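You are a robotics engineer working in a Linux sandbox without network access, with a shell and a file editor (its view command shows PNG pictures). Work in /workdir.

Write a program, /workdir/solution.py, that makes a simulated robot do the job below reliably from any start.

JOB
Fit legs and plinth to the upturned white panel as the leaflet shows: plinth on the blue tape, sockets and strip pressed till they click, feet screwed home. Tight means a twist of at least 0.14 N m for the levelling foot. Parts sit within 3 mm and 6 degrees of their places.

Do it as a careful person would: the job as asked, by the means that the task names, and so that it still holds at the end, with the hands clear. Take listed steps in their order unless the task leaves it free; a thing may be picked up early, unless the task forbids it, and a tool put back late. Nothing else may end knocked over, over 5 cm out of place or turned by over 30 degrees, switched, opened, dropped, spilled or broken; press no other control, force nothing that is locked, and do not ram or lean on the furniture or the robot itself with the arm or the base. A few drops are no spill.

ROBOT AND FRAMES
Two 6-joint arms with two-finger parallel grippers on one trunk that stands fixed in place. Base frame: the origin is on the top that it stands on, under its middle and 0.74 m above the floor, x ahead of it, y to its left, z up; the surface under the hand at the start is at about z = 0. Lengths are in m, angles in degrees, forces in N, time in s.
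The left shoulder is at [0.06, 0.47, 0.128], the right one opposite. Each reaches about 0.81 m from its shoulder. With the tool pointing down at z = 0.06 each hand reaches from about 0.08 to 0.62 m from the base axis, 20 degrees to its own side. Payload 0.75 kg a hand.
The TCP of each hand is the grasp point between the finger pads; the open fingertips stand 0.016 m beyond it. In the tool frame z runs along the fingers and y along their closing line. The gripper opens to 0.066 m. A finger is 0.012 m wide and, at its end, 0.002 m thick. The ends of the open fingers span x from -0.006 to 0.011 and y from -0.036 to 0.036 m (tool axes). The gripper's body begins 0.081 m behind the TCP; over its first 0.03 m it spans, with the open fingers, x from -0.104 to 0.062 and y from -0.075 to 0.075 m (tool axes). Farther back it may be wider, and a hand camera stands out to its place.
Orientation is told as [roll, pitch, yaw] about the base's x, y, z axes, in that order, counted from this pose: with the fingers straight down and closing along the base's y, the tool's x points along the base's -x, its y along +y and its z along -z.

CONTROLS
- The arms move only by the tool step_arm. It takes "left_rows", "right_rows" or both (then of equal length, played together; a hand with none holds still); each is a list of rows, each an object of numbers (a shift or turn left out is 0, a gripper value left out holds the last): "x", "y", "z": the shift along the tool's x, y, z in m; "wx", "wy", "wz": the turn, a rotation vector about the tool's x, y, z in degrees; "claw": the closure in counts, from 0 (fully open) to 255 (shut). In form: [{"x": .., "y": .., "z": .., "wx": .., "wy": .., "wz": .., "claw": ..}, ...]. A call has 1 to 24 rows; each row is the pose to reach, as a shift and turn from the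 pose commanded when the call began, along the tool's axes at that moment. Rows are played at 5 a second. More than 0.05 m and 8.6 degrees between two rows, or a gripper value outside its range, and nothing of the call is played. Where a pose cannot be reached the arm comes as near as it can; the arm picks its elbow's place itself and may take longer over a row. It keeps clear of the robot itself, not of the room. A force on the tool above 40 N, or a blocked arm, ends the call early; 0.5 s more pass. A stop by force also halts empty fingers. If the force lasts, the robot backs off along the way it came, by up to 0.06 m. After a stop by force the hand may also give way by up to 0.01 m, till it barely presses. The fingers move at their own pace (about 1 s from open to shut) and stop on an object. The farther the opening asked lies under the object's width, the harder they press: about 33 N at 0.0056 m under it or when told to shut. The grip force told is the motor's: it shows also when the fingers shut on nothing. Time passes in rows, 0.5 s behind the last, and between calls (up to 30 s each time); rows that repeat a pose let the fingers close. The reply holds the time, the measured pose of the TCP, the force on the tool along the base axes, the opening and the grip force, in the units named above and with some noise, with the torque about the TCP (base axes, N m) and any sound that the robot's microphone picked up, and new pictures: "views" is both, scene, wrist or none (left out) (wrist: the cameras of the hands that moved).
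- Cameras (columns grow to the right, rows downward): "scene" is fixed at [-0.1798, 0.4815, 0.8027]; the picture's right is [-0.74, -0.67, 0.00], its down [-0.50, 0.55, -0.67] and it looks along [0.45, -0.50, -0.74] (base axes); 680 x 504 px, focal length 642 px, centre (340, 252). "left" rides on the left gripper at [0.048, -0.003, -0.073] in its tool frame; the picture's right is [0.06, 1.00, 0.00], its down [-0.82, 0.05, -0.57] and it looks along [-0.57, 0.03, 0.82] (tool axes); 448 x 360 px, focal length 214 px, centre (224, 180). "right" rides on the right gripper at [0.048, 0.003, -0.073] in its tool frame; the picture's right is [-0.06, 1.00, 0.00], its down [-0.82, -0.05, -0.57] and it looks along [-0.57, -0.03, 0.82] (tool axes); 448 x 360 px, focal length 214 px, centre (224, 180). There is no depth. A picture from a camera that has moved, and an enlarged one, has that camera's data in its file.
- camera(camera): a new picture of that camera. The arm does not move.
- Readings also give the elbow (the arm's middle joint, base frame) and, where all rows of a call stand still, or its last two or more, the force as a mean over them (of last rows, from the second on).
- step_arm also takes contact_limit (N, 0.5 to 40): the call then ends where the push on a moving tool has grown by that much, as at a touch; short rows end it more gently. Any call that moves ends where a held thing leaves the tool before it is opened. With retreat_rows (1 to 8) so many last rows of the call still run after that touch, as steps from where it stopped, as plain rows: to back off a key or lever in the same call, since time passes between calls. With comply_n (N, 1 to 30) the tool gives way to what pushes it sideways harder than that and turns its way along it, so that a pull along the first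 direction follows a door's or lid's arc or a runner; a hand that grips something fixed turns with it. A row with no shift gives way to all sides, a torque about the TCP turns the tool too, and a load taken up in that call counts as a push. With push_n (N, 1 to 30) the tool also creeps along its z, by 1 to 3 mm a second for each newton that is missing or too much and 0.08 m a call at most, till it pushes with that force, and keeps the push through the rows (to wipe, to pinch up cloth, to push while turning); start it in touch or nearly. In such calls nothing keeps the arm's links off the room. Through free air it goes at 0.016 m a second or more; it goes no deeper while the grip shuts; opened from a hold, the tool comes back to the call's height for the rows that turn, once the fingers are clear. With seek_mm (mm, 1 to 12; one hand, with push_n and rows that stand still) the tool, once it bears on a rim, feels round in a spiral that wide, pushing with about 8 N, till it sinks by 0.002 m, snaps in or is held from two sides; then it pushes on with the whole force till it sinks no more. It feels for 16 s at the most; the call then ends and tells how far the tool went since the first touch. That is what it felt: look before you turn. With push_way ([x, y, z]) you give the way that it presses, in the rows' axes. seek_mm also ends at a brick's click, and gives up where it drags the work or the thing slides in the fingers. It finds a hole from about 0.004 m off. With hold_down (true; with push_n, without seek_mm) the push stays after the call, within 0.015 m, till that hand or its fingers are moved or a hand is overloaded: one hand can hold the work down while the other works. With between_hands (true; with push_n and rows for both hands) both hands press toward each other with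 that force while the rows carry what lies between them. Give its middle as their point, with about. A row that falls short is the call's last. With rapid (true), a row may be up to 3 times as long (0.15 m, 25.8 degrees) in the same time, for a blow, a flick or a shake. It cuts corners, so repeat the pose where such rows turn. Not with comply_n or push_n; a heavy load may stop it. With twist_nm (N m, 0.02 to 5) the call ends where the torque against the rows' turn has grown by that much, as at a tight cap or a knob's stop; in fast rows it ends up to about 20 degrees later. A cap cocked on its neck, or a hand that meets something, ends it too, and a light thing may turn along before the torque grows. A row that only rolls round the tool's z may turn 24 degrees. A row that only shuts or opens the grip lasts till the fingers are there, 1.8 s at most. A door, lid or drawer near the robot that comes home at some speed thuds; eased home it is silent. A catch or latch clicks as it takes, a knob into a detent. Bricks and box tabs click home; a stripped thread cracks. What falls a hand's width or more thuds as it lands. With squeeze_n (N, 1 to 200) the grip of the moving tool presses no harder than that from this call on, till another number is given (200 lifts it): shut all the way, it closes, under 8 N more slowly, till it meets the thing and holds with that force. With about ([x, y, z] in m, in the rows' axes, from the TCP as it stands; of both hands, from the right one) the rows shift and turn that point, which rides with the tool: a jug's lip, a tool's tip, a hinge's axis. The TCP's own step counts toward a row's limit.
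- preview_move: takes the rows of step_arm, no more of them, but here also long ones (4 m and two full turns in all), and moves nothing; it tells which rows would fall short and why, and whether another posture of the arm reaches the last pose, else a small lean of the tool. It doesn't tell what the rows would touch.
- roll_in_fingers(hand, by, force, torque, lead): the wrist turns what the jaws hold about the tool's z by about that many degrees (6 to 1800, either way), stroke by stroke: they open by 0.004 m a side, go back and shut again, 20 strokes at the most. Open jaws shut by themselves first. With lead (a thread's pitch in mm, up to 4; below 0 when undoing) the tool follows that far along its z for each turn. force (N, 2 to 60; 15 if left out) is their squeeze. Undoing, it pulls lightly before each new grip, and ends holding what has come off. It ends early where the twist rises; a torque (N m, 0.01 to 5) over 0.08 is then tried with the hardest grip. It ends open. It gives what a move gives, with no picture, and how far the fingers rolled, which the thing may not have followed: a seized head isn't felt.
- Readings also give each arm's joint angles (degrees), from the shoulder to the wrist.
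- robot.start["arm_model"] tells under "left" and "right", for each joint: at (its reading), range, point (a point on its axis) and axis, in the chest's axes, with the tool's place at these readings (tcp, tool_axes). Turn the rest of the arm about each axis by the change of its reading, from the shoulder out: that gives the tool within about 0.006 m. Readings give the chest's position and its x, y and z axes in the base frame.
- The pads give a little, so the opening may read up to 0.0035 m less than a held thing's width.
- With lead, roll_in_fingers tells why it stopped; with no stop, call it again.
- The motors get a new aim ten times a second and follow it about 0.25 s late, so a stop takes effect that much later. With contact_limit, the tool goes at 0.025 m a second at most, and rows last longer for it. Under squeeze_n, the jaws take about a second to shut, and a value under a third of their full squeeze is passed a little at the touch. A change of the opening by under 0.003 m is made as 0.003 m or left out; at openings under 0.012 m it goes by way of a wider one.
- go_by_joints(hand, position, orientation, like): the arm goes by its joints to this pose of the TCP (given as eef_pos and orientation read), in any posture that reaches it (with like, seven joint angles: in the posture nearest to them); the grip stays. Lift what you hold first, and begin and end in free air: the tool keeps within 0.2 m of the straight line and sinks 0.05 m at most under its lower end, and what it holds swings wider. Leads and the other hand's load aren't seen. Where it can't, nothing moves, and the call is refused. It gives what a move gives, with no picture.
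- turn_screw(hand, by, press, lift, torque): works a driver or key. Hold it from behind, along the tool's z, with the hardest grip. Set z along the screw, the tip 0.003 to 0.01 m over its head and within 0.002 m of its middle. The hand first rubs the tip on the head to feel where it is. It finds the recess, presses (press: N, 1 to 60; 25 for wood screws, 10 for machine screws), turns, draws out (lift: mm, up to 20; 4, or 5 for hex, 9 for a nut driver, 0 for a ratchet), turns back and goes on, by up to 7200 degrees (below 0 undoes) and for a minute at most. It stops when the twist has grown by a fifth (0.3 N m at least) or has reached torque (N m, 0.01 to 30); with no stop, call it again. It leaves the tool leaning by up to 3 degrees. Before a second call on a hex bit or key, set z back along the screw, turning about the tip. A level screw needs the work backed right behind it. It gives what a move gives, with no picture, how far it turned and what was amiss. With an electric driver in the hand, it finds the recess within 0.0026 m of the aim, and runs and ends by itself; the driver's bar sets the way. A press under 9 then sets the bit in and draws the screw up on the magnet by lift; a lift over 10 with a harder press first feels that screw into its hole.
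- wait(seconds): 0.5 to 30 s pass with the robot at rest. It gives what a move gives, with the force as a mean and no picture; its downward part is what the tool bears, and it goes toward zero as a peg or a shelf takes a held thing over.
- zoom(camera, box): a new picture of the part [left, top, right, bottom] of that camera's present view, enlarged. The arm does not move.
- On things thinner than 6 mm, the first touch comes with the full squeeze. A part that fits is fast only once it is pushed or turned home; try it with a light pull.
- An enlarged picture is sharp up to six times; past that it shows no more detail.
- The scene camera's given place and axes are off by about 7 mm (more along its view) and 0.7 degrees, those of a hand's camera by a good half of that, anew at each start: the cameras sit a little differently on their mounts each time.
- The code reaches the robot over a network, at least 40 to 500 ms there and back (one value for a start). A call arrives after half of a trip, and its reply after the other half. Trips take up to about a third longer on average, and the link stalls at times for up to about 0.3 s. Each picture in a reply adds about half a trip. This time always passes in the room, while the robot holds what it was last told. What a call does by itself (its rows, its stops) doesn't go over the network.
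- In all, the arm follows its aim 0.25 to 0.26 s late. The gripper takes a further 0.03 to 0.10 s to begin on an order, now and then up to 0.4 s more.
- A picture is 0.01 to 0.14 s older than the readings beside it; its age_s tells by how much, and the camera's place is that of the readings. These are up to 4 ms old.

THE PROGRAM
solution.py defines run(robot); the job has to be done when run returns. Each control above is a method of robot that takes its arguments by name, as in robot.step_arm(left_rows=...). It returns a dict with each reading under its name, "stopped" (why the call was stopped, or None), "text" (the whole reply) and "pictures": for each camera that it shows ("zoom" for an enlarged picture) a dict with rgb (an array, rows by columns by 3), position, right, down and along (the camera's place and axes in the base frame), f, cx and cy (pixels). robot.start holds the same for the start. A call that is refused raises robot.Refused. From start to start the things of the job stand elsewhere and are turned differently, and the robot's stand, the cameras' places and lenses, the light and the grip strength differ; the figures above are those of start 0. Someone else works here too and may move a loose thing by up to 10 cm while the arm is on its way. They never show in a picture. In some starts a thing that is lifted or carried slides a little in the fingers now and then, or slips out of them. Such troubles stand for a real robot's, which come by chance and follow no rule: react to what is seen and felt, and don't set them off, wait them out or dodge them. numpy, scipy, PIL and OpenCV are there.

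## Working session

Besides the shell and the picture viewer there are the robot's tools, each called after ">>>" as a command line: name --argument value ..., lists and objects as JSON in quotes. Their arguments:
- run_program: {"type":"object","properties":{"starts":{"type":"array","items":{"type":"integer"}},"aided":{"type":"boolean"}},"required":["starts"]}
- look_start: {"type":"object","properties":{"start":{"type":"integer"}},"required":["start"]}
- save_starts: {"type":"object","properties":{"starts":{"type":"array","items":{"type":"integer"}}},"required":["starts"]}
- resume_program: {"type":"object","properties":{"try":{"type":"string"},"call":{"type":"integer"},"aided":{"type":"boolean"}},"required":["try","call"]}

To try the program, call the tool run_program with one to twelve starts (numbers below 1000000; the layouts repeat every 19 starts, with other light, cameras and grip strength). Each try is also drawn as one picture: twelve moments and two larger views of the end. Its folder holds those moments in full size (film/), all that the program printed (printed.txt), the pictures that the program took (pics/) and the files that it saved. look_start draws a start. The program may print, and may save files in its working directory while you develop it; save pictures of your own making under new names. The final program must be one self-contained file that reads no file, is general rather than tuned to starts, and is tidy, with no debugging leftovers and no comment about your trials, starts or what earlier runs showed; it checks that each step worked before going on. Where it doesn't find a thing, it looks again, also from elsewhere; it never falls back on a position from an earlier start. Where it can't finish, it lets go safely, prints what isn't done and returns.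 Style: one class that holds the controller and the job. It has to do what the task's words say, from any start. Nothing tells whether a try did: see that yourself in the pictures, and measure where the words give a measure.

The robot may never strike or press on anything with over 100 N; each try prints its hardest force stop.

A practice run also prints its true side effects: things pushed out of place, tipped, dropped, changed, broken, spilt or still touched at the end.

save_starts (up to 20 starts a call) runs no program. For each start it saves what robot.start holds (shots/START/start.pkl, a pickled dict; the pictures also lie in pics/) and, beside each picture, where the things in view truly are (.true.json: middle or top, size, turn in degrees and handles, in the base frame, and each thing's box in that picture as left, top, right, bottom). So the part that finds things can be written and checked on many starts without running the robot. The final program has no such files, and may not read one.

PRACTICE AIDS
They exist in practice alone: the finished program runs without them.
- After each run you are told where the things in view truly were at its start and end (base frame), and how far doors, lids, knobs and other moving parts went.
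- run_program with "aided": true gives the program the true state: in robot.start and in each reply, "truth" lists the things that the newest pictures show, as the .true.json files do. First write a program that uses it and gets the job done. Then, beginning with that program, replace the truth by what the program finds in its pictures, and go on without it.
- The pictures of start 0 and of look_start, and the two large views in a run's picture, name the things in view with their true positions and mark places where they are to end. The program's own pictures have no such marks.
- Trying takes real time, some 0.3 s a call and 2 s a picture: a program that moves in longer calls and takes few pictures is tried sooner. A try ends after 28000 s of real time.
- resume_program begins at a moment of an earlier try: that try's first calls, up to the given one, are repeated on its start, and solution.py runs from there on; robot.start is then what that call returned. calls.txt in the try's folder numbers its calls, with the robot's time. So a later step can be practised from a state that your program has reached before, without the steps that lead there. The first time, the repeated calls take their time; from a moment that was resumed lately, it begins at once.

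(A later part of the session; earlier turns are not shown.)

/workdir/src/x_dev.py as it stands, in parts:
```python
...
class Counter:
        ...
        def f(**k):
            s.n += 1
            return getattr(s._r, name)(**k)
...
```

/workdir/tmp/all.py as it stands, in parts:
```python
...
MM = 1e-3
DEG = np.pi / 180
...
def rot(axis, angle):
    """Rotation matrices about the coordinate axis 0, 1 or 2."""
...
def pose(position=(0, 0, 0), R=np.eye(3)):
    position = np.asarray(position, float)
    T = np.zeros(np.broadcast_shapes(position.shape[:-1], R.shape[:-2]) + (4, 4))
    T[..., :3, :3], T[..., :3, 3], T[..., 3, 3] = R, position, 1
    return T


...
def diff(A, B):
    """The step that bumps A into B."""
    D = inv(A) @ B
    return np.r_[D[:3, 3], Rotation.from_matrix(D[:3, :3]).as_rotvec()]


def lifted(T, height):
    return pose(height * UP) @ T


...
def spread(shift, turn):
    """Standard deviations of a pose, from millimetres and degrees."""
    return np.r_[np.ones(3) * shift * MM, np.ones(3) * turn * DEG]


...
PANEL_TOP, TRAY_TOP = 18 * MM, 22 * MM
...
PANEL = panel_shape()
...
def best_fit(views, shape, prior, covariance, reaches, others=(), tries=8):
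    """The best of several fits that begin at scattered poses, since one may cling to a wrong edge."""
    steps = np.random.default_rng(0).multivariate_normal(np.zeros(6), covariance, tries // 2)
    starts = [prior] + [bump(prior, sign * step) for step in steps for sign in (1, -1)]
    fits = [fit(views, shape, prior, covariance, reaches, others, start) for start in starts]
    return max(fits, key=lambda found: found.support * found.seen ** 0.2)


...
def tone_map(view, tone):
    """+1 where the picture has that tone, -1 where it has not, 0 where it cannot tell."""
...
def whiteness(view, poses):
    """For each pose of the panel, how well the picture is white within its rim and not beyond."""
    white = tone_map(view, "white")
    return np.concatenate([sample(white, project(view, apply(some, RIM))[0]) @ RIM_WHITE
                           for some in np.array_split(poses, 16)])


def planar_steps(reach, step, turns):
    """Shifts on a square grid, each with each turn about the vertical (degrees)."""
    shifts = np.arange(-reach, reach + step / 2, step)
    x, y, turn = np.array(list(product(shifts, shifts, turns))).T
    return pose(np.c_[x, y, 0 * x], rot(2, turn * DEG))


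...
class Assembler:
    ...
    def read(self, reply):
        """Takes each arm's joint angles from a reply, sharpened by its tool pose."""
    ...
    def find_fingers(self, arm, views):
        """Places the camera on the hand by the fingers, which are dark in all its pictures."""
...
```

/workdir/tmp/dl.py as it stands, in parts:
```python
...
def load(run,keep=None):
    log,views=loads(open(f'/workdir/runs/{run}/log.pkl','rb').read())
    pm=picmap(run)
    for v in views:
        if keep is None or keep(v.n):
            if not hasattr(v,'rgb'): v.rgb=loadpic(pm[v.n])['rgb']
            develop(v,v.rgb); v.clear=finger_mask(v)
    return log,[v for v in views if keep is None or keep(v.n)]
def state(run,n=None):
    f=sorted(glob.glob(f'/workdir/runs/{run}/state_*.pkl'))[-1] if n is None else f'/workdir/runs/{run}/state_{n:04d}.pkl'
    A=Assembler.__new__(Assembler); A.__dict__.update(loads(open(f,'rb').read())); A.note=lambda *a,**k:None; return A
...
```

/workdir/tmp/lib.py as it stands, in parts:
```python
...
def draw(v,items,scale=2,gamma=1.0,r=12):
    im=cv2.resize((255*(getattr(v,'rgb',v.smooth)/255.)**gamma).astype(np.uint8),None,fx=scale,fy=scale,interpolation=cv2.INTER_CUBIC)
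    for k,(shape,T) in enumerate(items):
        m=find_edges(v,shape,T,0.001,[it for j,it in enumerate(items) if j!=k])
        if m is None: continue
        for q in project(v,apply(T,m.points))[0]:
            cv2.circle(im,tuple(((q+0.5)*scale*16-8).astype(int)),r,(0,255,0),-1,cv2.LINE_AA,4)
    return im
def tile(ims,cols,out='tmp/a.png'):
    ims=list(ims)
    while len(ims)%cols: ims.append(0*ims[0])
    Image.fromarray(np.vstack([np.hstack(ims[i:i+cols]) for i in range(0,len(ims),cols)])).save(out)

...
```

```bash
cd /workdir; grep -v -E "tighten|turned|checkpoint" runs/025_start29/notes.txt | grep -A32 "^\[642 1235s\] parts" | cut -c1-200; grep -h -E "\] down" runs/02[45]*/notes.txt | awk '{print}' | grep -E "width=1[56]" | cut -c1-120 | head -50; cat src/b_parts.py
```

```text
[642 1235s] parts n=17 p=plinth 0.83 strip 0.84 grille 0.88
[642 1235s] MOVE plinth cost=0.9 arm=right at=[182.4  28.8  17.9] to=[182.5  27.8  18. ] stop=False
[644 0s] pick look merit=0.9 moved=[-1.   0.2 -0.7  0.  -0.   0.2]
[647 1276s] gripped width=15.5 miss=[-0.5  0.   1.5 -0.   0.1  0. ]
[650 0s] grasp firm=0.92 n=28 d=[-0.2 -0.7  0.  -0.1  0.  -0. ] slid=0.95 e=[-0.7 -0.7  0.2 -0.3 -0.4 -0. ]
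[650 0s] panel support=0.83 n=88 off=[-0.2 -0.3  0.4  0.  -0.   0.1]
[656 1295s] align miss=1.04 nudges=4
[657 1297s] hang at=[-1.  -3.6 33.2 -0.1  0.2 -0. ] F=[-0.4 -1.8 -2.3] width=15.5
[658 1299s] hang at=[ 0.   1.3 29.2  0.1 -0.1 -0.1] F=[-0.8  0.2 -2.9] width=15.5
[659 1302s] hang at=[ 0.4  1.1  7.1  0.  -0.  -0.2] F=[-0.3  2.2 -2.2] width=15.5
[660 1304s] down at=[-0.2 -0.1 -0.8  0.1  0.1 -0. ] F=[1.1 5.1 1.3] width=15.5
[663 0s] panel support=0.64 n=8 off=[ 0.   0.1  0.   0.  -0.  -0. ]
[663 0s] sits support=0.85 n=90 off=[ 0.4  0.5 -0.2  0.  -0.  -0.1]
[663 0s] MOVE grille cost=1.32 arm=left at=[405.1 258.1  21.6] to=[182.3  27.9  60. ] stop=False
[666 0s] pick look merit=0.91 moved=[ 0.5  0.1 -2.9 -0.1 -0.   0.2]
[669 1323s] gripped width=15.1 miss=[ 0.8 -1.3  0.2  0.1  0.1  0.2]
[672 0s] grasp firm=0.85 n=69 d=[-0.5  1.  -0.3  0.1 -0.  -0. ] slid=0.91 e=[ 2.2  1.1 -1.3  0.2 -1.5 -0.2]
[672 0s] panel support=0.79 n=115 off=[ 0.8  0.  -0.  -0.   0.   0.2]
[672 0s] host support=0.73 n=3 off=[ 0.4  0.4 -0.2  0.  -0.  -0.1]
[675 1337s] align miss=0.32 nudges=2
[675 1337s] hover at=[-0.  -0.  50.8 -0.1  0.3  0.2] F=[ 1.3 -3.7  0.6] width=15.1
[676 1340s] sunk at=[ 0.8  0.2 41.1  0.3 -0.7  0.2] F=[ 1.7 -5.   0.6] width=15.1
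[677 1344s] down at=[-0.4 -0.4 -0.  -0.1  0.  -0.1] F=[ 0.4 -4.   4.9] width=15.1
[680 0s] panel support=0.78 n=18 off=[ 0.5  0.3  0.1  0.  -0.  -0. ]
[680 0s] sits support=0.84 n=105 off=[ 0.7  0.4 -0.3  0.7 -0.6 -0.1]
[680 0s] MOVE strip cost=1.58 arm=left at=[304.5 401.   33.7] to=[182.5  26.4  99. ] stop=False
[683 0s] pick look merit=1.0 moved=[-0.5  0.1 -0.6 -0.  -0.   0.1]
[686 1360s] gripped width=20.2 miss=[-0.9 -0.  -0.6  0.  -0.2  0. ]
[690 0s] grasp firm=0.86 n=84 d=[ 0.  -0.1  0.3 -0.  -0.  -0. ] slid=0.86 e=[ 0.1 -0.1  1.1 -0.1 -0.5  0. ]
[690 0s] panel support=0.78 n=118 off=[-0.1 -0.5 -0.  -0.   0.   0.2]
[690 0s] host support=0.69 n=6 off=[ 0.4  0.4 -0.2  0.  -0.  -0.1]
[693 1377s] align miss=0.41 nudges=2
[693 1377s] hover at=[-0.1 -0.  12.4  0.   0.2  0.1] F=[ 0.9 -2.5  1.8] width=20.2
[599 1068s] down at=[ 0.5  1.1 -0.7  0.2 -0.1 -0.2] F=[-0.2 -2.  -2. ] width=15.6
[592 1120s] down at=[ 1.3 -0.9 -1.6 -0.1 -0.1 -0.2] F=[-0.4  0.2 -1.9] width=15.4
[612 1166s] down at=[ 0.3  0.6 -0.5  0.1 -0.2 -0.1] F=[-1.4  3.4 -1.3] width=15.1
[608 1187s] down at=[ 0.6  0.8 -0.4 -0.  -0.2 -0. ] F=[-0.2  0.3  1.3] width=15.5
[625 1226s] down at=[ 0.2 -0.6 -0.5 -0.1 -0.   0.1] F=[ 2.2 -6.1  7. ] width=15.0
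[585 1044s] down at=[ 0.5 -0.9 -0.8 -0.1 -0.1 -0. ] F=[-1.2 -1.  -1. ] width=15.6
[601 1082s] down at=[-1.  -0.9  2.3 -0.2  0.5 -0. ] F=[ 0.7 -8.2  6.9] width=15.0
[591 1313s] down at=[-0.  -0.5 -1.1 -0.1  0.1 -0.1] F=[2.6 1.8 2.5] width=15.6
[615 1369s] down at=[-0.9 -1.3 -0.7 -0.1  0.3  0.3] F=[ 2.1 -2.7  0.5] width=15.0
[564 1024s] down at=[ 0.3  0.  -0.8 -0.1 -0.   0.2] F=[2.3 3.3 6.2] width=15.4
[585 1066s] down at=[ 0.2 -0.6 -0.3  0.1 -0.  -0. ] F=[-0.2  2.  -0.9] width=15.0
[644 1207s] down at=[ 0.6  0.9 -0.8  0.1 -0.1 -0. ] F=[1.1 1.6 3.2] width=15.4
[665 1253s] down at=[ 0.1  0.5 -0.3  0.  -0.2 -0.2] F=[ 1.2 -7.8  5.1] width=15.1
[575 1099s] down at=[-0.8  0.3 -0.8 -0.1 -0.  -0.1] F=[0.2 2.5 4.1] width=15.4
[594 1143s] down at=[-0.4 -0.2 -0.2  0.   0.   0.1] F=[ 0.8 -4.   2.6] width=15.0
[597 1185s] down at=[-0.5  0.3 -0.6  0.1  0.2 -0.1] F=[ 0.3 -1.2 -2.1] width=15.5
[617 1227s] down at=[-1.  -0.2 -0.3 -0.1  0.  -0.1] F=[ 0.8 -6.9  4.6] width=15.0
[670 1129s] down at=[ 0.1  1.1 -1.2 -0.2 -0.4 -0.2] F=[1.2 2.3 2.5] width=15.5
[558 1121s] down at=[ 0.2  0.6 -1.   0.2  0.2  0.2] F=[-0.5 -0.6 -2.7] width=15.6
[579 1168s] down at=[-0.5 -0.5  0.4 -0.   0.3  0. ] F=[-0.5 -2.2  1.5] width=15.0
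[591 1074s] down at=[ 1.   0.8 -1.  -0.  -0.2  0.2] F=[1.7 4.6 3.5] width=15.4
[610 1114s] down at=[ 0.  -0.6 -1.3 -0.2  0.  -0.2] F=[ 2.6 -9.5  7.1] width=15.1
[596 1084s] down at=[ 1.   0.4 -0.6  0.1  0.1  0.1] F=[-0.5  0.2 -0.3] width=15.5
[614 1123s] down at=[-0.3 -0.3 -0.2 -0.  -0.   0.2] F=[ 2.  -6.6  8.6] width=15.2
[647 1158s] down at=[ 0.3  0.3 -0.1  0.1 -0.1  0.2] F=[ 1.7 -1.3 -2. ] width=15.5
[671 1198s] down at=[ 0.7 -0.3  0.2 -0.2  0.   0.1] F=[ 7.4 -6.1  4.9] width=15.0
[573 1208s] down at=[ 1.   0.9 -0.9 -0.   0.1 -0.1] F=[-0.9 -3.5 -2.4] width=15.5
[599 1263s] down at=[-0.2  0.4  0.7  0.3 -0.4 -0. ] F=[ 0.1  3.2 -1.6] width=15.0
[593 1123s] down at=[-1.1  0.9  5.8  0.2  0.6 -0. ] F=[ 1.1  5.8 10.4] width=15.5
[660 1304s] down at=[-0.2 -0.1 -0.8  0.1  0.1 -0. ] F=[1.1 5.1 1.3] width=15.5
[677 1344s] down at=[-0.4 -0.4 -0.  -0.1  0.  -0.1] F=[ 0.4 -4.   4.9] width=15.1
[627 1310s] down at=[ 1.   0.2 -0.7 -0.1 -0.   0.1] F=[-1.4  0.7  1.1] width=15.5
[646 1352s] down at=[-0.   0.  -0.2 -0.1 -0.1 -0.1] F=[ 3.  -3.2  3. ] width=15.0


# ---------------------------------------------------------------- the parts and the hand

PANEL_TOP, TRAY_TOP = 18 * MM, 22 * MM
CORNERS = [(x, y) for y in (-70, 70) for x in (-90, 90)]


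def panel_shape():
    """Origin on the middle of the top; the tape runs along x at -y."""
    holes = [circle((x + dx, y), 5, 0) for x, y in CORNERS for dx in (-16, 16)]
    return solid([box((-132, 132), (-120, 120), (-18, 0))],
                 holes + [stroke((-125, -101.1, 0), (125, -101.1, 0), 8)], step=7, rounding=0.5)


def socket_shape():
    pegs = [lathe([(3.3, -10), (4.6, -8.5), (4.6, 0)], (x, 0), 12) for x in (-16, 16)]
    walls = frame([(17.9, 7), (17.9, 28), (13.9, 28), (12.4, 26.4), (12.4, 7)])
    return solid([box((-26.9, 26.9), (-18.9, 18.9), (0, 7))] + walls + pegs, rounding=1.7)


def leg_shape():
    return solid([box((-11.9, 11.9), (-11.9, 11.9), (0, 75))],
                 [circle((0, 0), 7.75, 75), circle((0, 0), 6.3, 73.5, depth=1.5)], rounding=1.3)


def collar_shape():
    """The tongue points to -y."""
    head = np.vstack([box((-10, 10), (-31, -28), (0, 14)), box((-6.5, 6.5), (-31, -28), (18,))])
    return solid(frame(list(product((12.5, 17.9), (0, 18)))) + [box((-4, 4), (-28, -17.9), (0, 15)), head],
                 rounding=[2] * 4 + [0.5] * 2)


def foot_shape():
    """Origin under the head, where the stem begins."""
    return solid([lathe([(19.5, 0), (20.9, 1.5), (20.9, 12.5), (19.5, 14)], sides=24),
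                  lathe([(4.8, -16), (6, -14.5), (6, 0)], sides=12)], step=3)


def plinth_shape():
    """The runners are on the +y face."""
    blocks = [box((-132, 132), (-8, 8), (0, 42))]
    for end in (-1, 1):
        blocks.append(box((50 * end, 132 * end), (-8, 8), (42, 88)))
        for side in (-1, 1):
            outer, inner, lip = (90 * end + side * r for r in (14, 11, 5))
            blocks += [box((outer, inner), (8, 15.5), (22, 58)), box((inner, lip), (12.8, 15.5), (25, 55))]
    return solid(blocks, step=4, rounding=0.6)


def grille_shape():
    flanges = [box((45, 56), (8.6, 10.6), (0, 36)) * (end, side, 1)
               for end in (-1, 1) for side in (-1, 1)]
    return solid([box((-49.2, 49.2), (-8.6, 8.6), (0, 45))] + flanges, step=3, rounding=0.45)


def strip_shape():
    """A channel that opens downward, with a fin on its back."""
    walls = [box((-132, 132), (8.5 * side, 10.4 * side), (0, 7)) for side in (-1, 1)]
    return solid(walls + [box((-132, 132), (-10.4, 10.4), (7, 10.3)),
                          box((-132, 132), (-1.4, 1.4), (10.3, 14.5))], step=1.5, rounding=0.3)


def kind_of_part(name, shape, tone, count, order, tilts, sunk=None, dark=None):
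    """Adds to a shape how it looks, how many there are, its symmetry and how it can lie.

    tilts are (axis, degrees) of the ways it lies on a flat top; sunk is how deep (mm) it
    stands upright in the tray's holes; dark are black spots (mm) that tell which way round it is.
    """
    turns = [rot(axis, angle * DEG) for axis, angle in tilts]
    shape.rests = [pose(-np.r_[R[:2] @ shape.middle, (shape.corners @ R[2]).min()], R) for R in turns]
    if sunk is not None:
        shape.rests.append(lifted(shape.rests[0], -sunk * MM))
    shape.name, shape.tone, shape.count, shape.dark = name, tone, count, dark
    shape.lever = 0.002 if order > 4 else 0.7 * shape.corners[:, 0].max()
    shape.symmetries = pose(R=rot(2, np.arange(order) * 2 * np.pi / order))
    return shape


def make_part(kind, T, merit=0.0):
    """A thing in the room; slot tells where it sits on the panel once it is fitted."""
    return Record(kind=kind, T=T, merit=merit, slot=None)


def finger_blocks(width):
    """The wedge and the heel of each finger, in tool axes, at an opening in metres."""
    wedge = np.vstack([box((-1.7, 8.3), (0, 1), (16,)), box((-25, 21), (6.7, 26.5), (-45,))])
    heel = box((-28, 31), (7, 30), (-58, -48))
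    return [(block + (0, width / MM / 2, 0)) * (1, side, 1) * MM
            for block in (wedge, heel) for side in (-1, 1)]


def finger_outline(width):
    """The fingers' edges that the hand camera sees against the background."""
    y = width / MM / 2 - 0.2
    lines = [((-1.7, y, 16), (-16.9, y + 4.4, -24)), ((8.3, y + 0.9, 16), (14.6, y + 13.5, -14)),
             ((-1.7, y, 16), (8.3, y, 16))]
    edges = [stroke(*(np.array(line) * (1, side, 1)), 2, normal) for side in (-1, 1)
             for line, normal in zip(lines, ((0, -side, 0), (1, 0, 0), (0, -side, 0)))]
    return Record(edges=np.vstack(edges), planes=[])


PANEL = panel_shape()
RIM = np.array([(x * (132 + d), y * (110 + d) + 9, 0) for d in (-40, -6, 6) for t in np.linspace(-0.95, 0.95, 10)
                for x, y in ((t, 1), (t, -1), (1, t), (-1, t))]) * MM
RIM_WHITE = np.repeat([0.5, 1, -1], len(RIM) // 3)
SOCKET = kind_of_part("socket", socket_shape(), "black", 4, 2,
                      [(0, 0), (0, 33), (0, 93), (0, 180), (1, 52), (1, 114)], sunk=10)
LEG = kind_of_part("leg", leg_shape(), "grey", 4, 4, [(0, 0), (0, 90), (0, 180)], dark=75 * UP[None])
COLLAR = kind_of_part("collar", collar_shape(), "red", 2, 1,
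                      [(0, 0), (0, 180), (0, -90), (1, 90), (1, -90)])
FOOT = kind_of_part("foot", foot_shape(), "black", 4, 24, [(0, 0), (0, 46), (0, 90), (0, 180)], sunk=16)
PLINTH = kind_of_part("plinth", plinth_shape(), "green", 1, 1, [(0, 0), (0, 90), (0, -90), (0, 180)],
                      dark=box((-100, -80, 80, 100), (14,), (32, 48)))
GRILLE = kind_of_part("grille", grille_shape(), "grey", 1, 2, [(0, 0), (0, 90), (0, 180)])
STRIP = kind_of_part("strip", strip_shape(), "grey", 1, 2, [(0, 0), (0, 90), (0, 144)], sunk=-11.5)
KINDS = (PLINTH, STRIP, GRILLE, COLLAR, LEG, SOCKET, FOOT)


def make_slots(kind, places, depth, play, slack, hosts=(None,) * 4, clicks=False, rise=0):
    """Where parts of a kind end on the panel.

    depth is how far (mm) they travel from the first touch, play how far off (mm) they may be
    then, slack how loosely they sit at the end, and a host the slot of the part that they go on.
    They come straight down from at least rise (mm).
    """
    return [Record(kind=kind, place=pose(np.array(place) * MM), depth=depth * MM, play=play * MM,
                   slack=np.diag(slack ** 2), host=host, clicks=clicks, rise=max(rise, depth + 12) * MM)
            for place, host in zip(places, hosts)]


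SOCKETS = make_slots(SOCKET, [(x, y, 0) for x, y in CORNERS], 10, 1.5, spread(0.3, 0.3), clicks=True)
LEGS = make_slots(LEG, [(x, y, 8) for x, y in CORNERS], 20, 1.5, spread(0.3, 0.8))
COLLARS = make_slots(COLLAR, [(x, y, 28) for x, y in CORNERS[:2]], 55, 0.6, spread(0.5, 1), LEGS)
FEET = make_slots(FOOT, [(x, y, 83) for x, y in CORNERS], 16, 1.5, spread(0.7, 0.8), LEGS)
PLINTHS = make_slots(PLINTH, [(0, -110, 0)], 46, 2, spread((0.7, 0.7, 0.3), (0.8, 0.1, 0.4)), rise=102)
GRILLES = make_slots(GRILLE, [(0, -110, 42)], 46, 0.6, spread(0.8, 0.6), PLINTHS)
STRIPS = make_slots(STRIP, [(0, -110, 81)], 7, 0.6, spread(0.8, 0.4), PLINTHS, clicks=True)
THREAD, PITCH, FREE_TURNS, TWIST = 9 * MM, 3 * MM, 2.96, 0.3
TRIALS = [(0, 0), (0, 0), (0, 1), (0, -1), (1, 0), (-1, 0), (1, 1), (-1, -1), (-1, 1), (1, -1), (0, 2), (0, -2)]
STEPS = (SOCKETS, LEGS, COLLARS, FEET, PLINTHS, GRILLES, STRIPS)
```

```bash
cd /workdir; cat tmp/t11.py; echo ----; cat tmp/t12.py; echo ----; cat src/c_vis.py
```

```text
exec(open('tmp/dl.py').read())
np.set_printoptions(precision=2,suppress=True,linewidth=200)
run='024_start8'
log,views=load(run,lambda n:n<=84)
A=state(run,84); A.arms={v.arm.name:v.arm for v in views}
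print(state(run,168).panel)
for arm in A.arms.values():
    arm.errors, arm.offset, arm.base = np.zeros(18), np.zeros(6), np.eye(4)
    A.find_fingers(arm, [view for view in views if view.arm is arm]); print(arm.name,arm.colours,diff(arm.given_mount,arm.mount)*U)
poses = pose((0.32, 0, PANEL_TOP)) @ planar_steps(0.15, 0.015, range(0, 180, 8))
rough = poses[sum(whiteness(view, poses) for view in views).argmax()]; print(rough)
poses = rough @ planar_steps(0.045, 0.005, range(-10, 11, 2))
turn = pose((0, 18 * MM, 0), rot(2, np.pi)); ims=[]
for view in views:
    scores = whiteness(view, poses); T=poses[scores.argmax()]
    fs=[fit([view], PANEL, X, spread(10, 3), (8, 6, 4, 3, 2)) for X in (T,T@turn)]
    print(view.n,view.arm.name,scores.max(),[(round(f.support,2),f.seen) for f in fs],diff(rough,T)*U)
    if scores.max()>20:
        im=draw(view,[(PANEL,max(fs,key=lambda f:f.support).T)],1); im[tone_map(view,'white')>0]//=np.uint8([1,1,2]); cv2.putText(im,str(view.n),(4,16),0,0.6,(255,0,0),2); ims.append(im)
tile(ims[:12],4)
----
exec(open('tmp/dl.py').read())
np.set_printoptions(precision=2,suppress=True,linewidth=200)
for run in sys.argv[1:]:
    n0=int(sorted(glob.glob(f'runs/{run}/state_*.pkl'))[0][-8:-4]); log,views=load(run,lambda n:n<=n0)
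    A=state(run,n0); old=A.panel; A.arms={v.arm.name:v.arm for v in views}; olde={k:a.errors.copy() for k,a in A.arms.items()}
    f0=A.find_panel
    def fp(views):
        t=time.time(); r=f0(views); print(run,'%.1fs'%(time.time()-t),[sum(m.view.arm is a for m in r[1] if m) for a in A.arms.values()],end=' '); return r
    A.find_panel=fp
    try: A.calibrate(views)
    except Exception as e: print(e); continue
    print('support %.2f'%fit(views, PANEL, A.panel, spread(1, 0.2), (1.5,)).support, diff(old,A.panel)*U, [round(np.abs((a.errors-olde[k])[:6]).max()/DEG,2) for k,a in A.arms.items()], [a.offset/DEG for a in A.arms.values()],flush=True)
----


# ---------------------------------------------------------------- pictures

def develop(view, rgb):
    """Keeps a picture smoothed, once as it looks and once in linear light for its edges."""
    view.smooth, view.light = (cv2.GaussianBlur(image, (0, 0), 0.7)
                               for image in (np.uint8(rgb), np.float32(rgb / 255) ** 2.2))
    view.tones = None


def project(view, points):
    """Pixel positions and camera coordinates of points."""
    local = (points - view.T[:3, 3]) @ view.T[:3, :3]
    return local[..., :2] / np.maximum(local[..., 2:], 1e-3) * view.f + view.centre, local


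def sample(image, pixels, outside=0):
    """Values of an image at the nearest pixels."""
    u, v = np.moveaxis(np.rint(pixels).astype(int), -1, 0)
    inside = (u >= 0) & (v >= 0) & (u < image.shape[1]) & (v < image.shape[0])
    return np.where(inside, image[v * inside, u * inside], outside)


def find_edges(view, shape, T, reach, others):
    """For each visible edge sample, the best picture edge within reach across it."""
    eye, R, E = view.T[:3, 3], T[:3, :3], shape.edges
    sideways = unit(np.cross(E[:, 3:6], E[:, :3] - apply(inv(T), eye[None])))
    facing = (sideways * E[:, 6:9]).sum(1, keepdims=True)
    outline = np.abs(facing[:, 0]) > np.where(E[:, 10], 0.97, 0.707)
    own = E[:, :3] + E[:, 11:] * (np.where(outline[:, None], np.sign(facing) * sideways, E[:, 6:9])
                                  - np.sqrt(2) * E[:, 6:9])
    points = apply(T, own)
    pixels, local = project(view, points)
    tangents = project(view, points + MM * E[:, 3:6] @ R.T)[0] - pixels
    i = np.flatnonzero((local[:, 2] > 0.02) & (sample(view.clear, pixels) > 0)
                       & (outline | (E[:, 10] == 0) & (E[:, 11] < MM))
                       & (np.linalg.norm(tangents, axis=1) > 0.3 * MM * view.f / local[:, 2]))
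    i = i[~hidden(shape, T, eye, apply(T, E[i, :3] + (E[i, 9:10] + 0.1 * MM) * E[i, 6:9]))]
    for other, where in others:
        i = i[~hidden(other, where, eye, points[i], 0.6 * MM)]
    if len(i) == 0:
        return None
    along = unit(tangents[i])
    across = along[:, ::-1] * [-1, 1]
    span = int(np.clip(np.ceil(reach * view.f / np.median(local[i, 2])), 2, 40))
    offsets = np.arange(-span - 1, span + 1.1, 0.5)
    profile = 0
    for slide in (-1.5, 0, 1.5):
        at = ((pixels[i] + slide * along)[:, None] + offsets[:, None] * across[:, None])
        profile = profile + cv2.remap(view.light, at.astype(np.float32), None, cv2.INTER_LINEAR,
                                      borderMode=cv2.BORDER_REPLICATE) / 3
    slope, offsets = np.linalg.norm(profile[:, 2:] - profile[:, :-2], axis=2), offsets[1:-1]
    contrast = slope / (2.2 * profile[:, 1:-1].mean(2) + 0.025)
    peaks = (slope[:, 1:-1] >= slope[:, :-2]) & (slope[:, 1:-1] > slope[:, 2:])
    merit = peaks * np.sqrt(contrast[:, 1:-1]) * np.exp(-(offsets[1:-1] / span) ** 2)
    rows, k = np.arange(len(i)), merit.argmax(1) + 1
    before, peak, after = (slope[rows, k + d] for d in (-1, 0, 1))
    offset = offsets[k] + 0.25 * (before - after) / np.minimum(before - 2 * peak + after, -1e-9)
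    weight = (merit.max(1) > 0) * np.clip((contrast[rows, k] - 0.02) / 0.08, 0, 1)
    return Record(view=view, points=own[i], across=across, weight=weight,
                  found=pixels[i] + np.clip(offset, -99, 99)[:, None] * across)


def fit(views, shape, prior, sigma, reaches, others=(), start=None):
    """Pose of a shape from its edges, looked for within shrinking reaches (mm).

    The result tells the pose, what the pictures alone say of it (info), how many samples
    were in view, and the share of them that lie on an edge (support).
    """
    T = prior if start is None else start
    stiffness = np.diag(1 / sigma ** 2) if np.ndim(sigma) == 1 else np.linalg.inv(sigma)
    for reach in reaches:
        matches = [m for m in (find_edges(v, shape, T, reach * MM, others) for v in views) if m]
        for _ in range(3):
            info, pull, hits, seen = np.zeros((6, 6)), np.zeros(6), 0.0, 0
            for m in matches:
                pixels, local = project(m.view, apply(T, m.points))
                miss = ((m.found - pixels) * m.across).sum(1)
                zoom = m.view.f / local[:, 2]
                lever = np.c_[m.across, -(m.across * local[:, :2]).sum(1) / local[:, 2]]
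                lever = lever * zoom[:, None] @ (m.view.T[:3, :3].T @ T[:3, :3])
                J = np.c_[lever, np.cross(m.points, lever)]
                scale = np.maximum(0.6, 0.3 * reach * MM * zoom)
                weight = 0.3 * m.weight / (scale * (1 + (miss / scale) ** 2)) ** 2
                info += J.T @ (J * weight[:, None])
                pull += J.T @ (weight * miss)
                hits += m.weight @ np.exp(-(miss / np.maximum(1.0, 0.8 * MM * zoom)) ** 2)
                seen += len(miss)
            T = bump(T, np.linalg.solve(info + stiffness, pull - stiffness @ diff(prior, T)))
    return Record(T=T, info=info, seen=seen, support=hits / max(seen, 1))


def best_fit(views, shape, prior, covariance, reaches, others=(), tries=8):
    """The best of several fits that begin at scattered poses, since one may cling to a wrong edge."""
    steps = np.random.default_rng(0).multivariate_normal(np.zeros(6), covariance, tries // 2)
    starts = [prior] + [bump(prior, sign * step) for step in steps for sign in (1, -1)]
    fits = [fit(views, shape, prior, covariance, reaches, others, start) for start in starts]
    return max(fits, key=lambda found: found.support * found.seen ** 0.2)


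def colours(rgb):
    """Warmth, greenness and brightness of pixels."""
    r, g, b = np.moveaxis(np.log(rgb + 12.0), -1, 0)
    return np.stack([r - b, g - (r + b) / 2, rgb.mean(-1)], -1)


def colour_scale(views):
    """A camera's colours of the blue table and of the wood, which stand in for a grey card."""
    pixels = colours(np.vstack([view.smooth[view.clear > 0][::7] for view in views]))
    pixels = pixels[(pixels[:, 2] > 50) & (np.abs(pixels[:, 1]) < 0.2)]
    cold, warm = np.percentile(pixels[:, 0], (12, 90))
    return (np.median(pixels[pixels[:, 0] < 0.75 * cold + 0.25 * warm], axis=0),
            np.median(pixels[pixels[:, 0] > 0.25 * cold + 0.75 * warm], axis=0))


def tone_map(view, tone):
    """+1 where the picture has that tone, -1 where it has not, 0 where it cannot tell."""
    if not view.tones:
        table, wood = view.arm.colours
        warm, green, level = np.moveaxis(colours(view.smooth) - (table + wood) * [0.5, 0.5, 0], -1, 0)
        gain = (wood[0] - table[0]) / 2
        warm, green, level = warm / gain, green / gain + 0.1, level / wood[2]
        glaring = view.smooth[..., ::2].max(2) > 240
        leafy = (green > np.where(glaring, 0.3, 0.14)) & (level > 0.25) & (warm > -0.4) & (warm < 2 * green)
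        plain = (np.abs(warm) < 0.55) & ~leafy
        view.tones = dict(
            black=plain & (level < 0.58) | (level < 0.25), grey=plain & (level > 0.6), green=leafy,
            white=plain & (level > 0.85), red=(warm > 1.1) & (green < -0.5),
            wood=(warm > 0.55) & (warm < 1.9) & (green > -0.15) & ~leafy, table=warm < -0.55)
    return (2 * view.tones[tone].astype(np.int8) - 1) * view.clear.astype(np.int8)


def finger_mask(view):
    """1 where the picture shows the room, 0 on the fingers and at its border."""
    height, width = view.smooth.shape[:2]
    clear = np.pad(np.ones((height - 6, width - 6), np.uint8), 3)
    in_tool = Record(T=view.arm.mount, f=view.f, centre=view.centre)
    for block in finger_blocks(view.width):
        outline = cv2.convexHull(np.rint(project(in_tool, block)[0]).astype(np.int32))
        cv2.fillConvexPoly(clear, outline, 0)
        cv2.polylines(clear, [outline], True, 0, int(view.f / 40) + 2)
    clear[int(view.centre[1] + 0.5 * view.f):] = 0
    return clear


def whiteness(view, poses):
    """For each pose of the panel, how well the picture is white within its rim and not beyond."""
    white = tone_map(view, "white")
    return np.concatenate([sample(white, project(view, apply(some, RIM))[0]) @ RIM_WHITE
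                           for some in np.array_split(poses, 16)])


def planar_steps(reach, step, turns):
    """Shifts on a square grid, each with each turn about the vertical (degrees)."""
    shifts = np.arange(-reach, reach + step / 2, step)
    x, y, turn = np.array(list(product(shifts, shifts, turns))).T
    return pose(np.c_[x, y, 0 * x], rot(2, turn * DEG))


# ---------------------------------------------------------------- searching

CELL, LAYER, GOOD_FIT = 3 * MM, 4 * MM, 0.68
TONES = ("edge", "black", "grey", "red", "green", "wood", "white", "table")


def edge_map(view):
    slopes = [cv2.Sobel(view.smooth, cv2.CV_32F, dx, 1 - dx) / 8 for dx in (0, 1)]
    contrast = np.sqrt((slopes[0] ** 2 + slopes[1] ** 2).sum(2)) / (view.smooth.mean(2) + 40)
    size = 2 * int(0.5 * CELL * view.f / view.T[2, 3]) + 1
    strength = cv2.dilate(np.clip((contrast - 0.03) / 0.07, 0, 1), np.ones((size, size)))
    return (2 * strength - 1) * view.clear


def gather(views):
    """How far the pictures agree on each tone, from -100 to 100, for every cell of the room over the table."""
    xs, ys = np.arange(0.04, 0.62, CELL), np.arange(-0.58, 0.56, CELL)
    cells = np.stack(np.meshgrid(xs, ys, indexing="ij"), -1)
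    votes = np.zeros((32, len(xs), len(ys), len(TONES) + 1), np.float32)
    for view in views:
        maps = np.dstack([edge_map(view)] + [tone_map(view, tone) for tone in TONES[1:]]
                         + [view.clear]).astype(np.float32)
        local = project(view, np.dstack([cells, np.full(cells.shape[:2], 0.05)]))[1]
        weight = np.exp(-(local ** 2).sum(2) / 0.3 ** 2) * (local[..., 2] > 0.04)
        weight = weight[..., None].astype(np.float32)
        lens = np.array([[view.f, 0, view.centre[0]], [0, view.f, view.centre[1]], [0, 0, 1]])
        for k, layer in enumerate(votes):
            plane = np.array([[0, CELL, xs[0]], [CELL, 0, ys[0]], [0, 0, k * LAYER], [0, 0, 1]])
            layer += weight * cv2.warpPerspective(maps, lens @ inv(view.T)[:3] @ plane, (len(ys), len(xs)),
                                                  flags=cv2.WARP_INVERSE_MAP | cv2.INTER_NEAREST)
    votes[..., :-1] /= votes[..., -1:] + 0.15
    return Record(cells=cells, seen=votes[0, ..., -1].copy(),
                  votes={tone: np.int8(100 * votes[..., i]) for i, tone in enumerate(TONES)})


def patches(grid, mask, least):
    """Convex outlines of the patches of a mask that cover at least that area, largest first."""
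    mask = cv2.morphologyEx(mask.astype(np.uint8), cv2.MORPH_OPEN, np.ones((3, 3)))
    count, labels = cv2.connectedComponents(mask)
    found = sorted((grid.cells[labels == k] for k in range(1, count)), key=len, reverse=True)
    return [cells[ConvexHull(cells).vertices] for cells in found if len(cells) * CELL ** 2 > least]


def find_furniture(grid, panel):
    """The trays, and the leaflet that leans back behind the panel, as blocks of the room."""
    blocks = []
    for outline in patches(grid, grid.votes["wood"][5] > -20 * (grid.seen > 0.3), 0.02):
        corners = cv2.boxPoints(cv2.minAreaRect(np.float32(outline / MM)))
        blocks.append(np.array([(x, y, z) for x, y in corners for z in (0, TRAY_TOP / MM)]))
    beside = np.isinf(top_height(PANEL, panel, grid.cells, 15 * MM))
    for outline in patches(grid, (grid.votes["white"][1] > 10) & beside, 0.02)[:1]:
        sides = np.roll(outline, -1, axis=0) - outline
        along = unit(sides[sides[:, 1].argmin()])
        axes = np.array([(-along[1], along[0], 0), (-along[0], -along[1], 0), UP])
        depth, width = (outline @ axes[:2, :2].T / MM).T
        blocks.append(np.array([(depth.min() + back, y, z) for y in (width.min(), width.max())
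                                for back, z in ((0, 0), (135, 290), (200, 290), (200, 0))]) @ axes)
    return [make_part(solid([block], step=999), np.eye(4)) for block in blocks]


def top_points(shape, R, count=40):
    """About so many points of the shape's upper side, when it is turned by R."""
    corners = shape.corners @ R.T
    spots = np.random.default_rng(0).uniform(corners.min(0), corners.max(0), (4 * count, 3))
    spots[:, 2] = top_height(shape, pose(R=R), spots[:, :2], -0.8 * MM)
    return spots[np.isfinite(spots[:, 2])][:count]


def tone_points(kind, T):
    """Points of a part by the tone that they have: its own on its upper side, black on its dark spots."""
    points = top_points(kind, T[:3, :3]) + T[:3, 3]
    if kind.dark is None or T[2, 2] < 0.7:
        return [(kind.tone, points)]
    dark = apply(T, kind.dark * MM)
    return [(kind.tone, points[np.linalg.norm(points[:, None] - dark, axis=2).min(1) > 9 * MM]), ("black", dark)]


def turns_alike(kind, rest):
    """How many turns about the vertical leave a resting part looking the same."""
    return sum(np.allclose(rest[2, :3] @ S[:3, :3], rest[2, :3], atol=0.02) for S in kind.symmetries)


def propose(grid, kind, free, floor):
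    """Likely resting poses of a kind of part over the free cells, the best first.

    floor is the height of what a part would lie on at each cell.
    """
    pad, (nx, ny) = int(kind.radius / CELL) + 2, grid.cells.shape[:2]
    maps = {tone: np.pad(grid.votes[tone], ((0, 0), (pad, pad), (pad, pad)))
            for tone in (kind.tone, "black", "edge")}
    proposals = []
    for rest, height in product(kind.rests, (0, 0.02)):
        borne = cv2.dilate(np.uint8(np.abs(floor - height) < 0.01), np.ones((9, 9)))
        edges = kind.edges[kind.edges[:, 10] == 0]
        probes = apply(rest, edges[:, :3] + (edges[:, 9:10] + 0.5 * MM) * edges[:, 6:9])
        edges = apply(rest, edges[~hidden(kind, rest, 0.25 * UP, probes), :3])
        toned = tone_points(kind, rest)
        cues = [(tone, points[:25], 0.5 / len(toned)) for tone, points in toned]
        cues.append(("edge", edges[::len(edges) // 45 + 1], 1.0))
        yaws = np.arange(0, 2 * np.pi / turns_alike(kind, rest), min(12 * DEG, 5 * MM / kind.radius))
        poses = pose(height * UP, rot(2, yaws))
        scores = np.zeros((len(poses), nx, ny), np.int16)
        for score, T in zip(scores, poses):
            for tone, points, share in cues:
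                total, votes = np.zeros_like(score), maps[tone]
                for i, j, k in np.rint(apply(T, points) / [CELL, CELL, LAYER]).astype(int):
                    total += votes[min(max(k, 0), len(votes) - 1), pad + i:pad + i + nx, pad + j:pad + j + ny]
                score += np.int16(10 * share * total / len(points))
        showing = floor + 8 * MM < height + apply(rest, kind.corners)[:, 2].max()
        best = (scores.max(0) / 1000 - 0.25 * (borne == 0)) * (free & showing)
        for i, j in np.argwhere((best == cv2.dilate(best, np.ones((9, 9)))) & (best > 0)):
            proposals.append((best[i, j], pose(np.r_[grid.cells[i, j], 0])
                              @ poses[scores[:, i, j].argmax()] @ rest))
    return [T for _, T in sorted(proposals, key=lambda proposal: -proposal[0])]


def coverage(views, kind, T):
    """How well the part has its tones in the pictures, from -1 to 1."""
    shares = []
    for tone, points in tone_points(kind, T):
        votes = np.concatenate([sample(tone_map(view, tone), project(view, points)[0])
                                * ~hidden(kind, T, view.T[:3, 3], points, -1.5 * MM) for view in views])
        shares.append(votes.sum() / (np.abs(votes).sum() + 0.1 * len(points)))
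    return min(shares)


def resting_spread(kind, T, shift, tilt):
    """Covariance of the pose of a lying part, uncertain by shift (mm) along the top and by tilt (degrees)."""
    axes = np.kron(np.eye(2), T[:3, :3])
    sigma = spread((shift, shift, 2.5), (tilt, tilt, min(10, 1.5 * shift * MM / kind.radius / DEG)))
    return axes.T @ np.diag(sigma ** 2) @ axes


def centre_of(kind, T):
    return apply(T, kind.middle[None])[..., 0, :]


def examine(views, kind, T, others=(), reaches=(4, 3, 2, 1.2), tries=0, tilt=0.4):
    """Fits a guessed resting pose to the nearest pictures that show it, and rates it."""
    centre = centre_of(kind, T)
    views = [view for view in views if len(views) == 1
             or sample(view.clear, project(view, apply(T, kind.corners))[0]).mean() > 0.4]
    views = sorted(views, key=lambda view: np.linalg.norm(view.T[:3, 3] - centre))[:5]
    if not views:
        return make_part(kind, T)
    found = best_fit(views, kind, T, resting_spread(kind, T, reaches[0], tilt), reaches, others, tries)
    merit = found.support * min(1, found.seen / 40) + 0.3 * min(0, coverage(views, kind, found.T) - 0.5)
    return make_part(kind, found.T, merit + 0.08 * (found.T[2, 2] > 0.95))


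def best_part(parts):
    return max(parts, key=lambda part: part.merit, default=None)


def polish(views, part, others):
    """Tries a found part turned end for end and slid along its length.

    One that fits badly is also tried on its other sides, if it is long, and lying aslant.
    """
    kind, long = part.kind, part.kind.radius > 0.05
    if long and part.merit < GOOD_FIT:
        spot = upright(pose(centre_of(kind, part.T) * [1, 1, 0], part.T[:3, :3]))
        part = best_part([part] + [examine(views, kind, spot @ pose((0, aside * MM, height)) @ rest, others)
                                   for aside, height, rest in product(range(-8, 9, 4), (0, TRAY_TOP), kind.rests)])
    centre = pose(apply(part.T, kind.middle[None] * UP)[0])
    turns = (0, np.pi) if turns_alike(kind, part.T) == 1 else (0,)
    slides = np.linspace(-0.2, 0.2, 11) * kind.radius if long else (0,)
    best = best_part(examine(views, kind, centre @ pose(R=rot(2, turn)) @ inv(centre) @ part.T @ pose((slide, 0, 0)),
                             others) for turn, slide in product(turns, slides))
    best = examine(views, kind, best.T, others, tries=8)
    if best.merit < GOOD_FIT:
        aslant = examine(views, kind, best.T, others, (6, 4, 3, 2, 1.2), 16, tilt=10)
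        return aslant if aslant.merit > best.merit + 0.08 else best
    return best


def overlap(first, second):
    """Whether two parts would fill the same room."""
    for a, b in ((first, second), (second, first)):
        points = apply(inv(b.T) @ a.T, a.kind.edges[::3, :3] * 0.8 + a.kind.middle * 0.2)
        low, high = b.kind.corners.min(0), b.kind.corners.max(0)
        if ((points > low) & (points < high)).all(1).mean() > 0.08:
            return True
    return False
```

```bash
cd /workdir; export OMP_NUM_THREADS=1 OPENBLAS_NUM_THREADS=1; cat > tmp/t11.py <<'E'
exec(open('tmp/dl.py').read())
np.set_printoptions(precision=2,suppress=True,linewidth=200)
run=sys.argv[1]
log,views=load(run,lambda n:n<=84)
A=state(run,84); A.arms={v.arm.name:v.arm for v in views}
true=state(run,168).panel; print(true)
for arm in A.arms.values():
    arm.errors, arm.offset, arm.base = np.zeros(18), np.zeros(6), np.eye(4)
    A.find_fingers(arm, [view for view in views if view.arm is arm]); print(arm.name,arm.colours,diff(arm.given_mount,arm.mount)*U, state(run,168).arms[arm.name].offset/DEG)
poses = pose((0.32, 0, PANEL_TOP)) @ planar_steps(0.15, 0.015, range(0, 180, 8))
rough = poses[sum(whiteness(view, poses) for view in views).argmax()]; print(diff(true,rough)*U)
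poses = rough @ planar_steps(0.048, 0.006, range(-10, 11, 2))
poses = np.vstack([lifted(poses, height * MM) for height in (0, 12, -12, 24, -24)])
turn = pose((0, 18 * MM, 0), rot(2, np.pi)); ims=[]
for view in views:
    scores = whiteness(view, poses); T=poses[scores.argmax()]
    if scores.max()<15: continue
    fs=[best_fit([view], PANEL, X, np.diag(spread(8, 2) ** 2), (8, 6, 4, 3, 2), (), 4) for X in (T,T@turn)]
    print(view.n,view.arm.name,scores.max(),[(round(float(f.support),2),f.seen) for f in fs],diff(rough,T)*U)
    if scores.max()>20:
        im=draw(view,[(PANEL,max(fs,key=lambda f:f.support).T)],1); im[tone_map(view,'white')>0]//=np.uint8([1,1,2]); cv2.putText(im,str(view.n),(4,16),0,0.6,(255,0,0),2); ims.append(im)
tile(ims[:16],4)
E
python3 tmp/t11.py 025_start14
```

```text
[[-0.01  1.    0.    0.33]
 [-1.   -0.01  0.   -0.02]
 [ 0.    0.    1.    0.02]
 [ 0.    0.    0.    1.  ]]
left (array([ -0.16,   0.01, 157.33]), array([  0.59,   0.07, 166.33])) [-3.28 -1.49  8.11  0.01  0.1  -0.01] [-0.19  0.15 -0.13  0.88  1.95  0.29]
right (array([ -0.24,   0.03, 112.67]), array([  0.54,   0.08, 150.33])) [-4.81  4.05 -2.46 -0.12 -0.09 -0.05] [-0.81  0.15  0.17  3.5   1.03  1.75]
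[  -7.81   33.07    0.     -0.     -0.   -173.54]
31 left 25.0 [(0.52, 119), (0.5, 121)] [ -6.  24. -24.   0.   0.  -6.]
47 right 30.5 [(0.57, 125), (0.82, 133)] [-12.   6.  12.   0.   0.  -2.]
50 right 34.5 [(0.47, 127), (0.71, 97)] [-18.  -6. -24.   0.   0.  -4.]
53 right 76.0 [(0.41, 315), (0.69, 315)] [-36.  12. -24.   0.   0.  -4.]
56 right 84.0 [(0.54, 274), (0.92, 294)] [-18.   0. -12.   0.   0.  -4.]
59 right 75.5 [(0.49, 195), (0.94, 219)] [-6. -6.  0.  0.  0. -4.]
62 right 78.5 [(0.54, 276), (0.96, 233)] [-6. -6. 12.  0.  0. -4.]
65 right 65.0 [(0.46, 213), (0.97, 175)] [-6. -0. 12.  0.  0. -2.]
68 right 68.0 [(0.5, 221), (0.98, 229)] [-6. -6.  0.  0.  0. -4.]
71 right 43.5 [(0.47, 114), (0.96, 112)] [-12.   0. -12.   0.   0.  -4.]
74 right 41.0 [(0.52, 93), (0.84, 114)] [-12.  -6.   0.   0.   0.  -6.]
77 right 29.5 [(0.58, 84), (0.88, 123)] [ -6.  -0. -24.   0.   0.  -4.]
```

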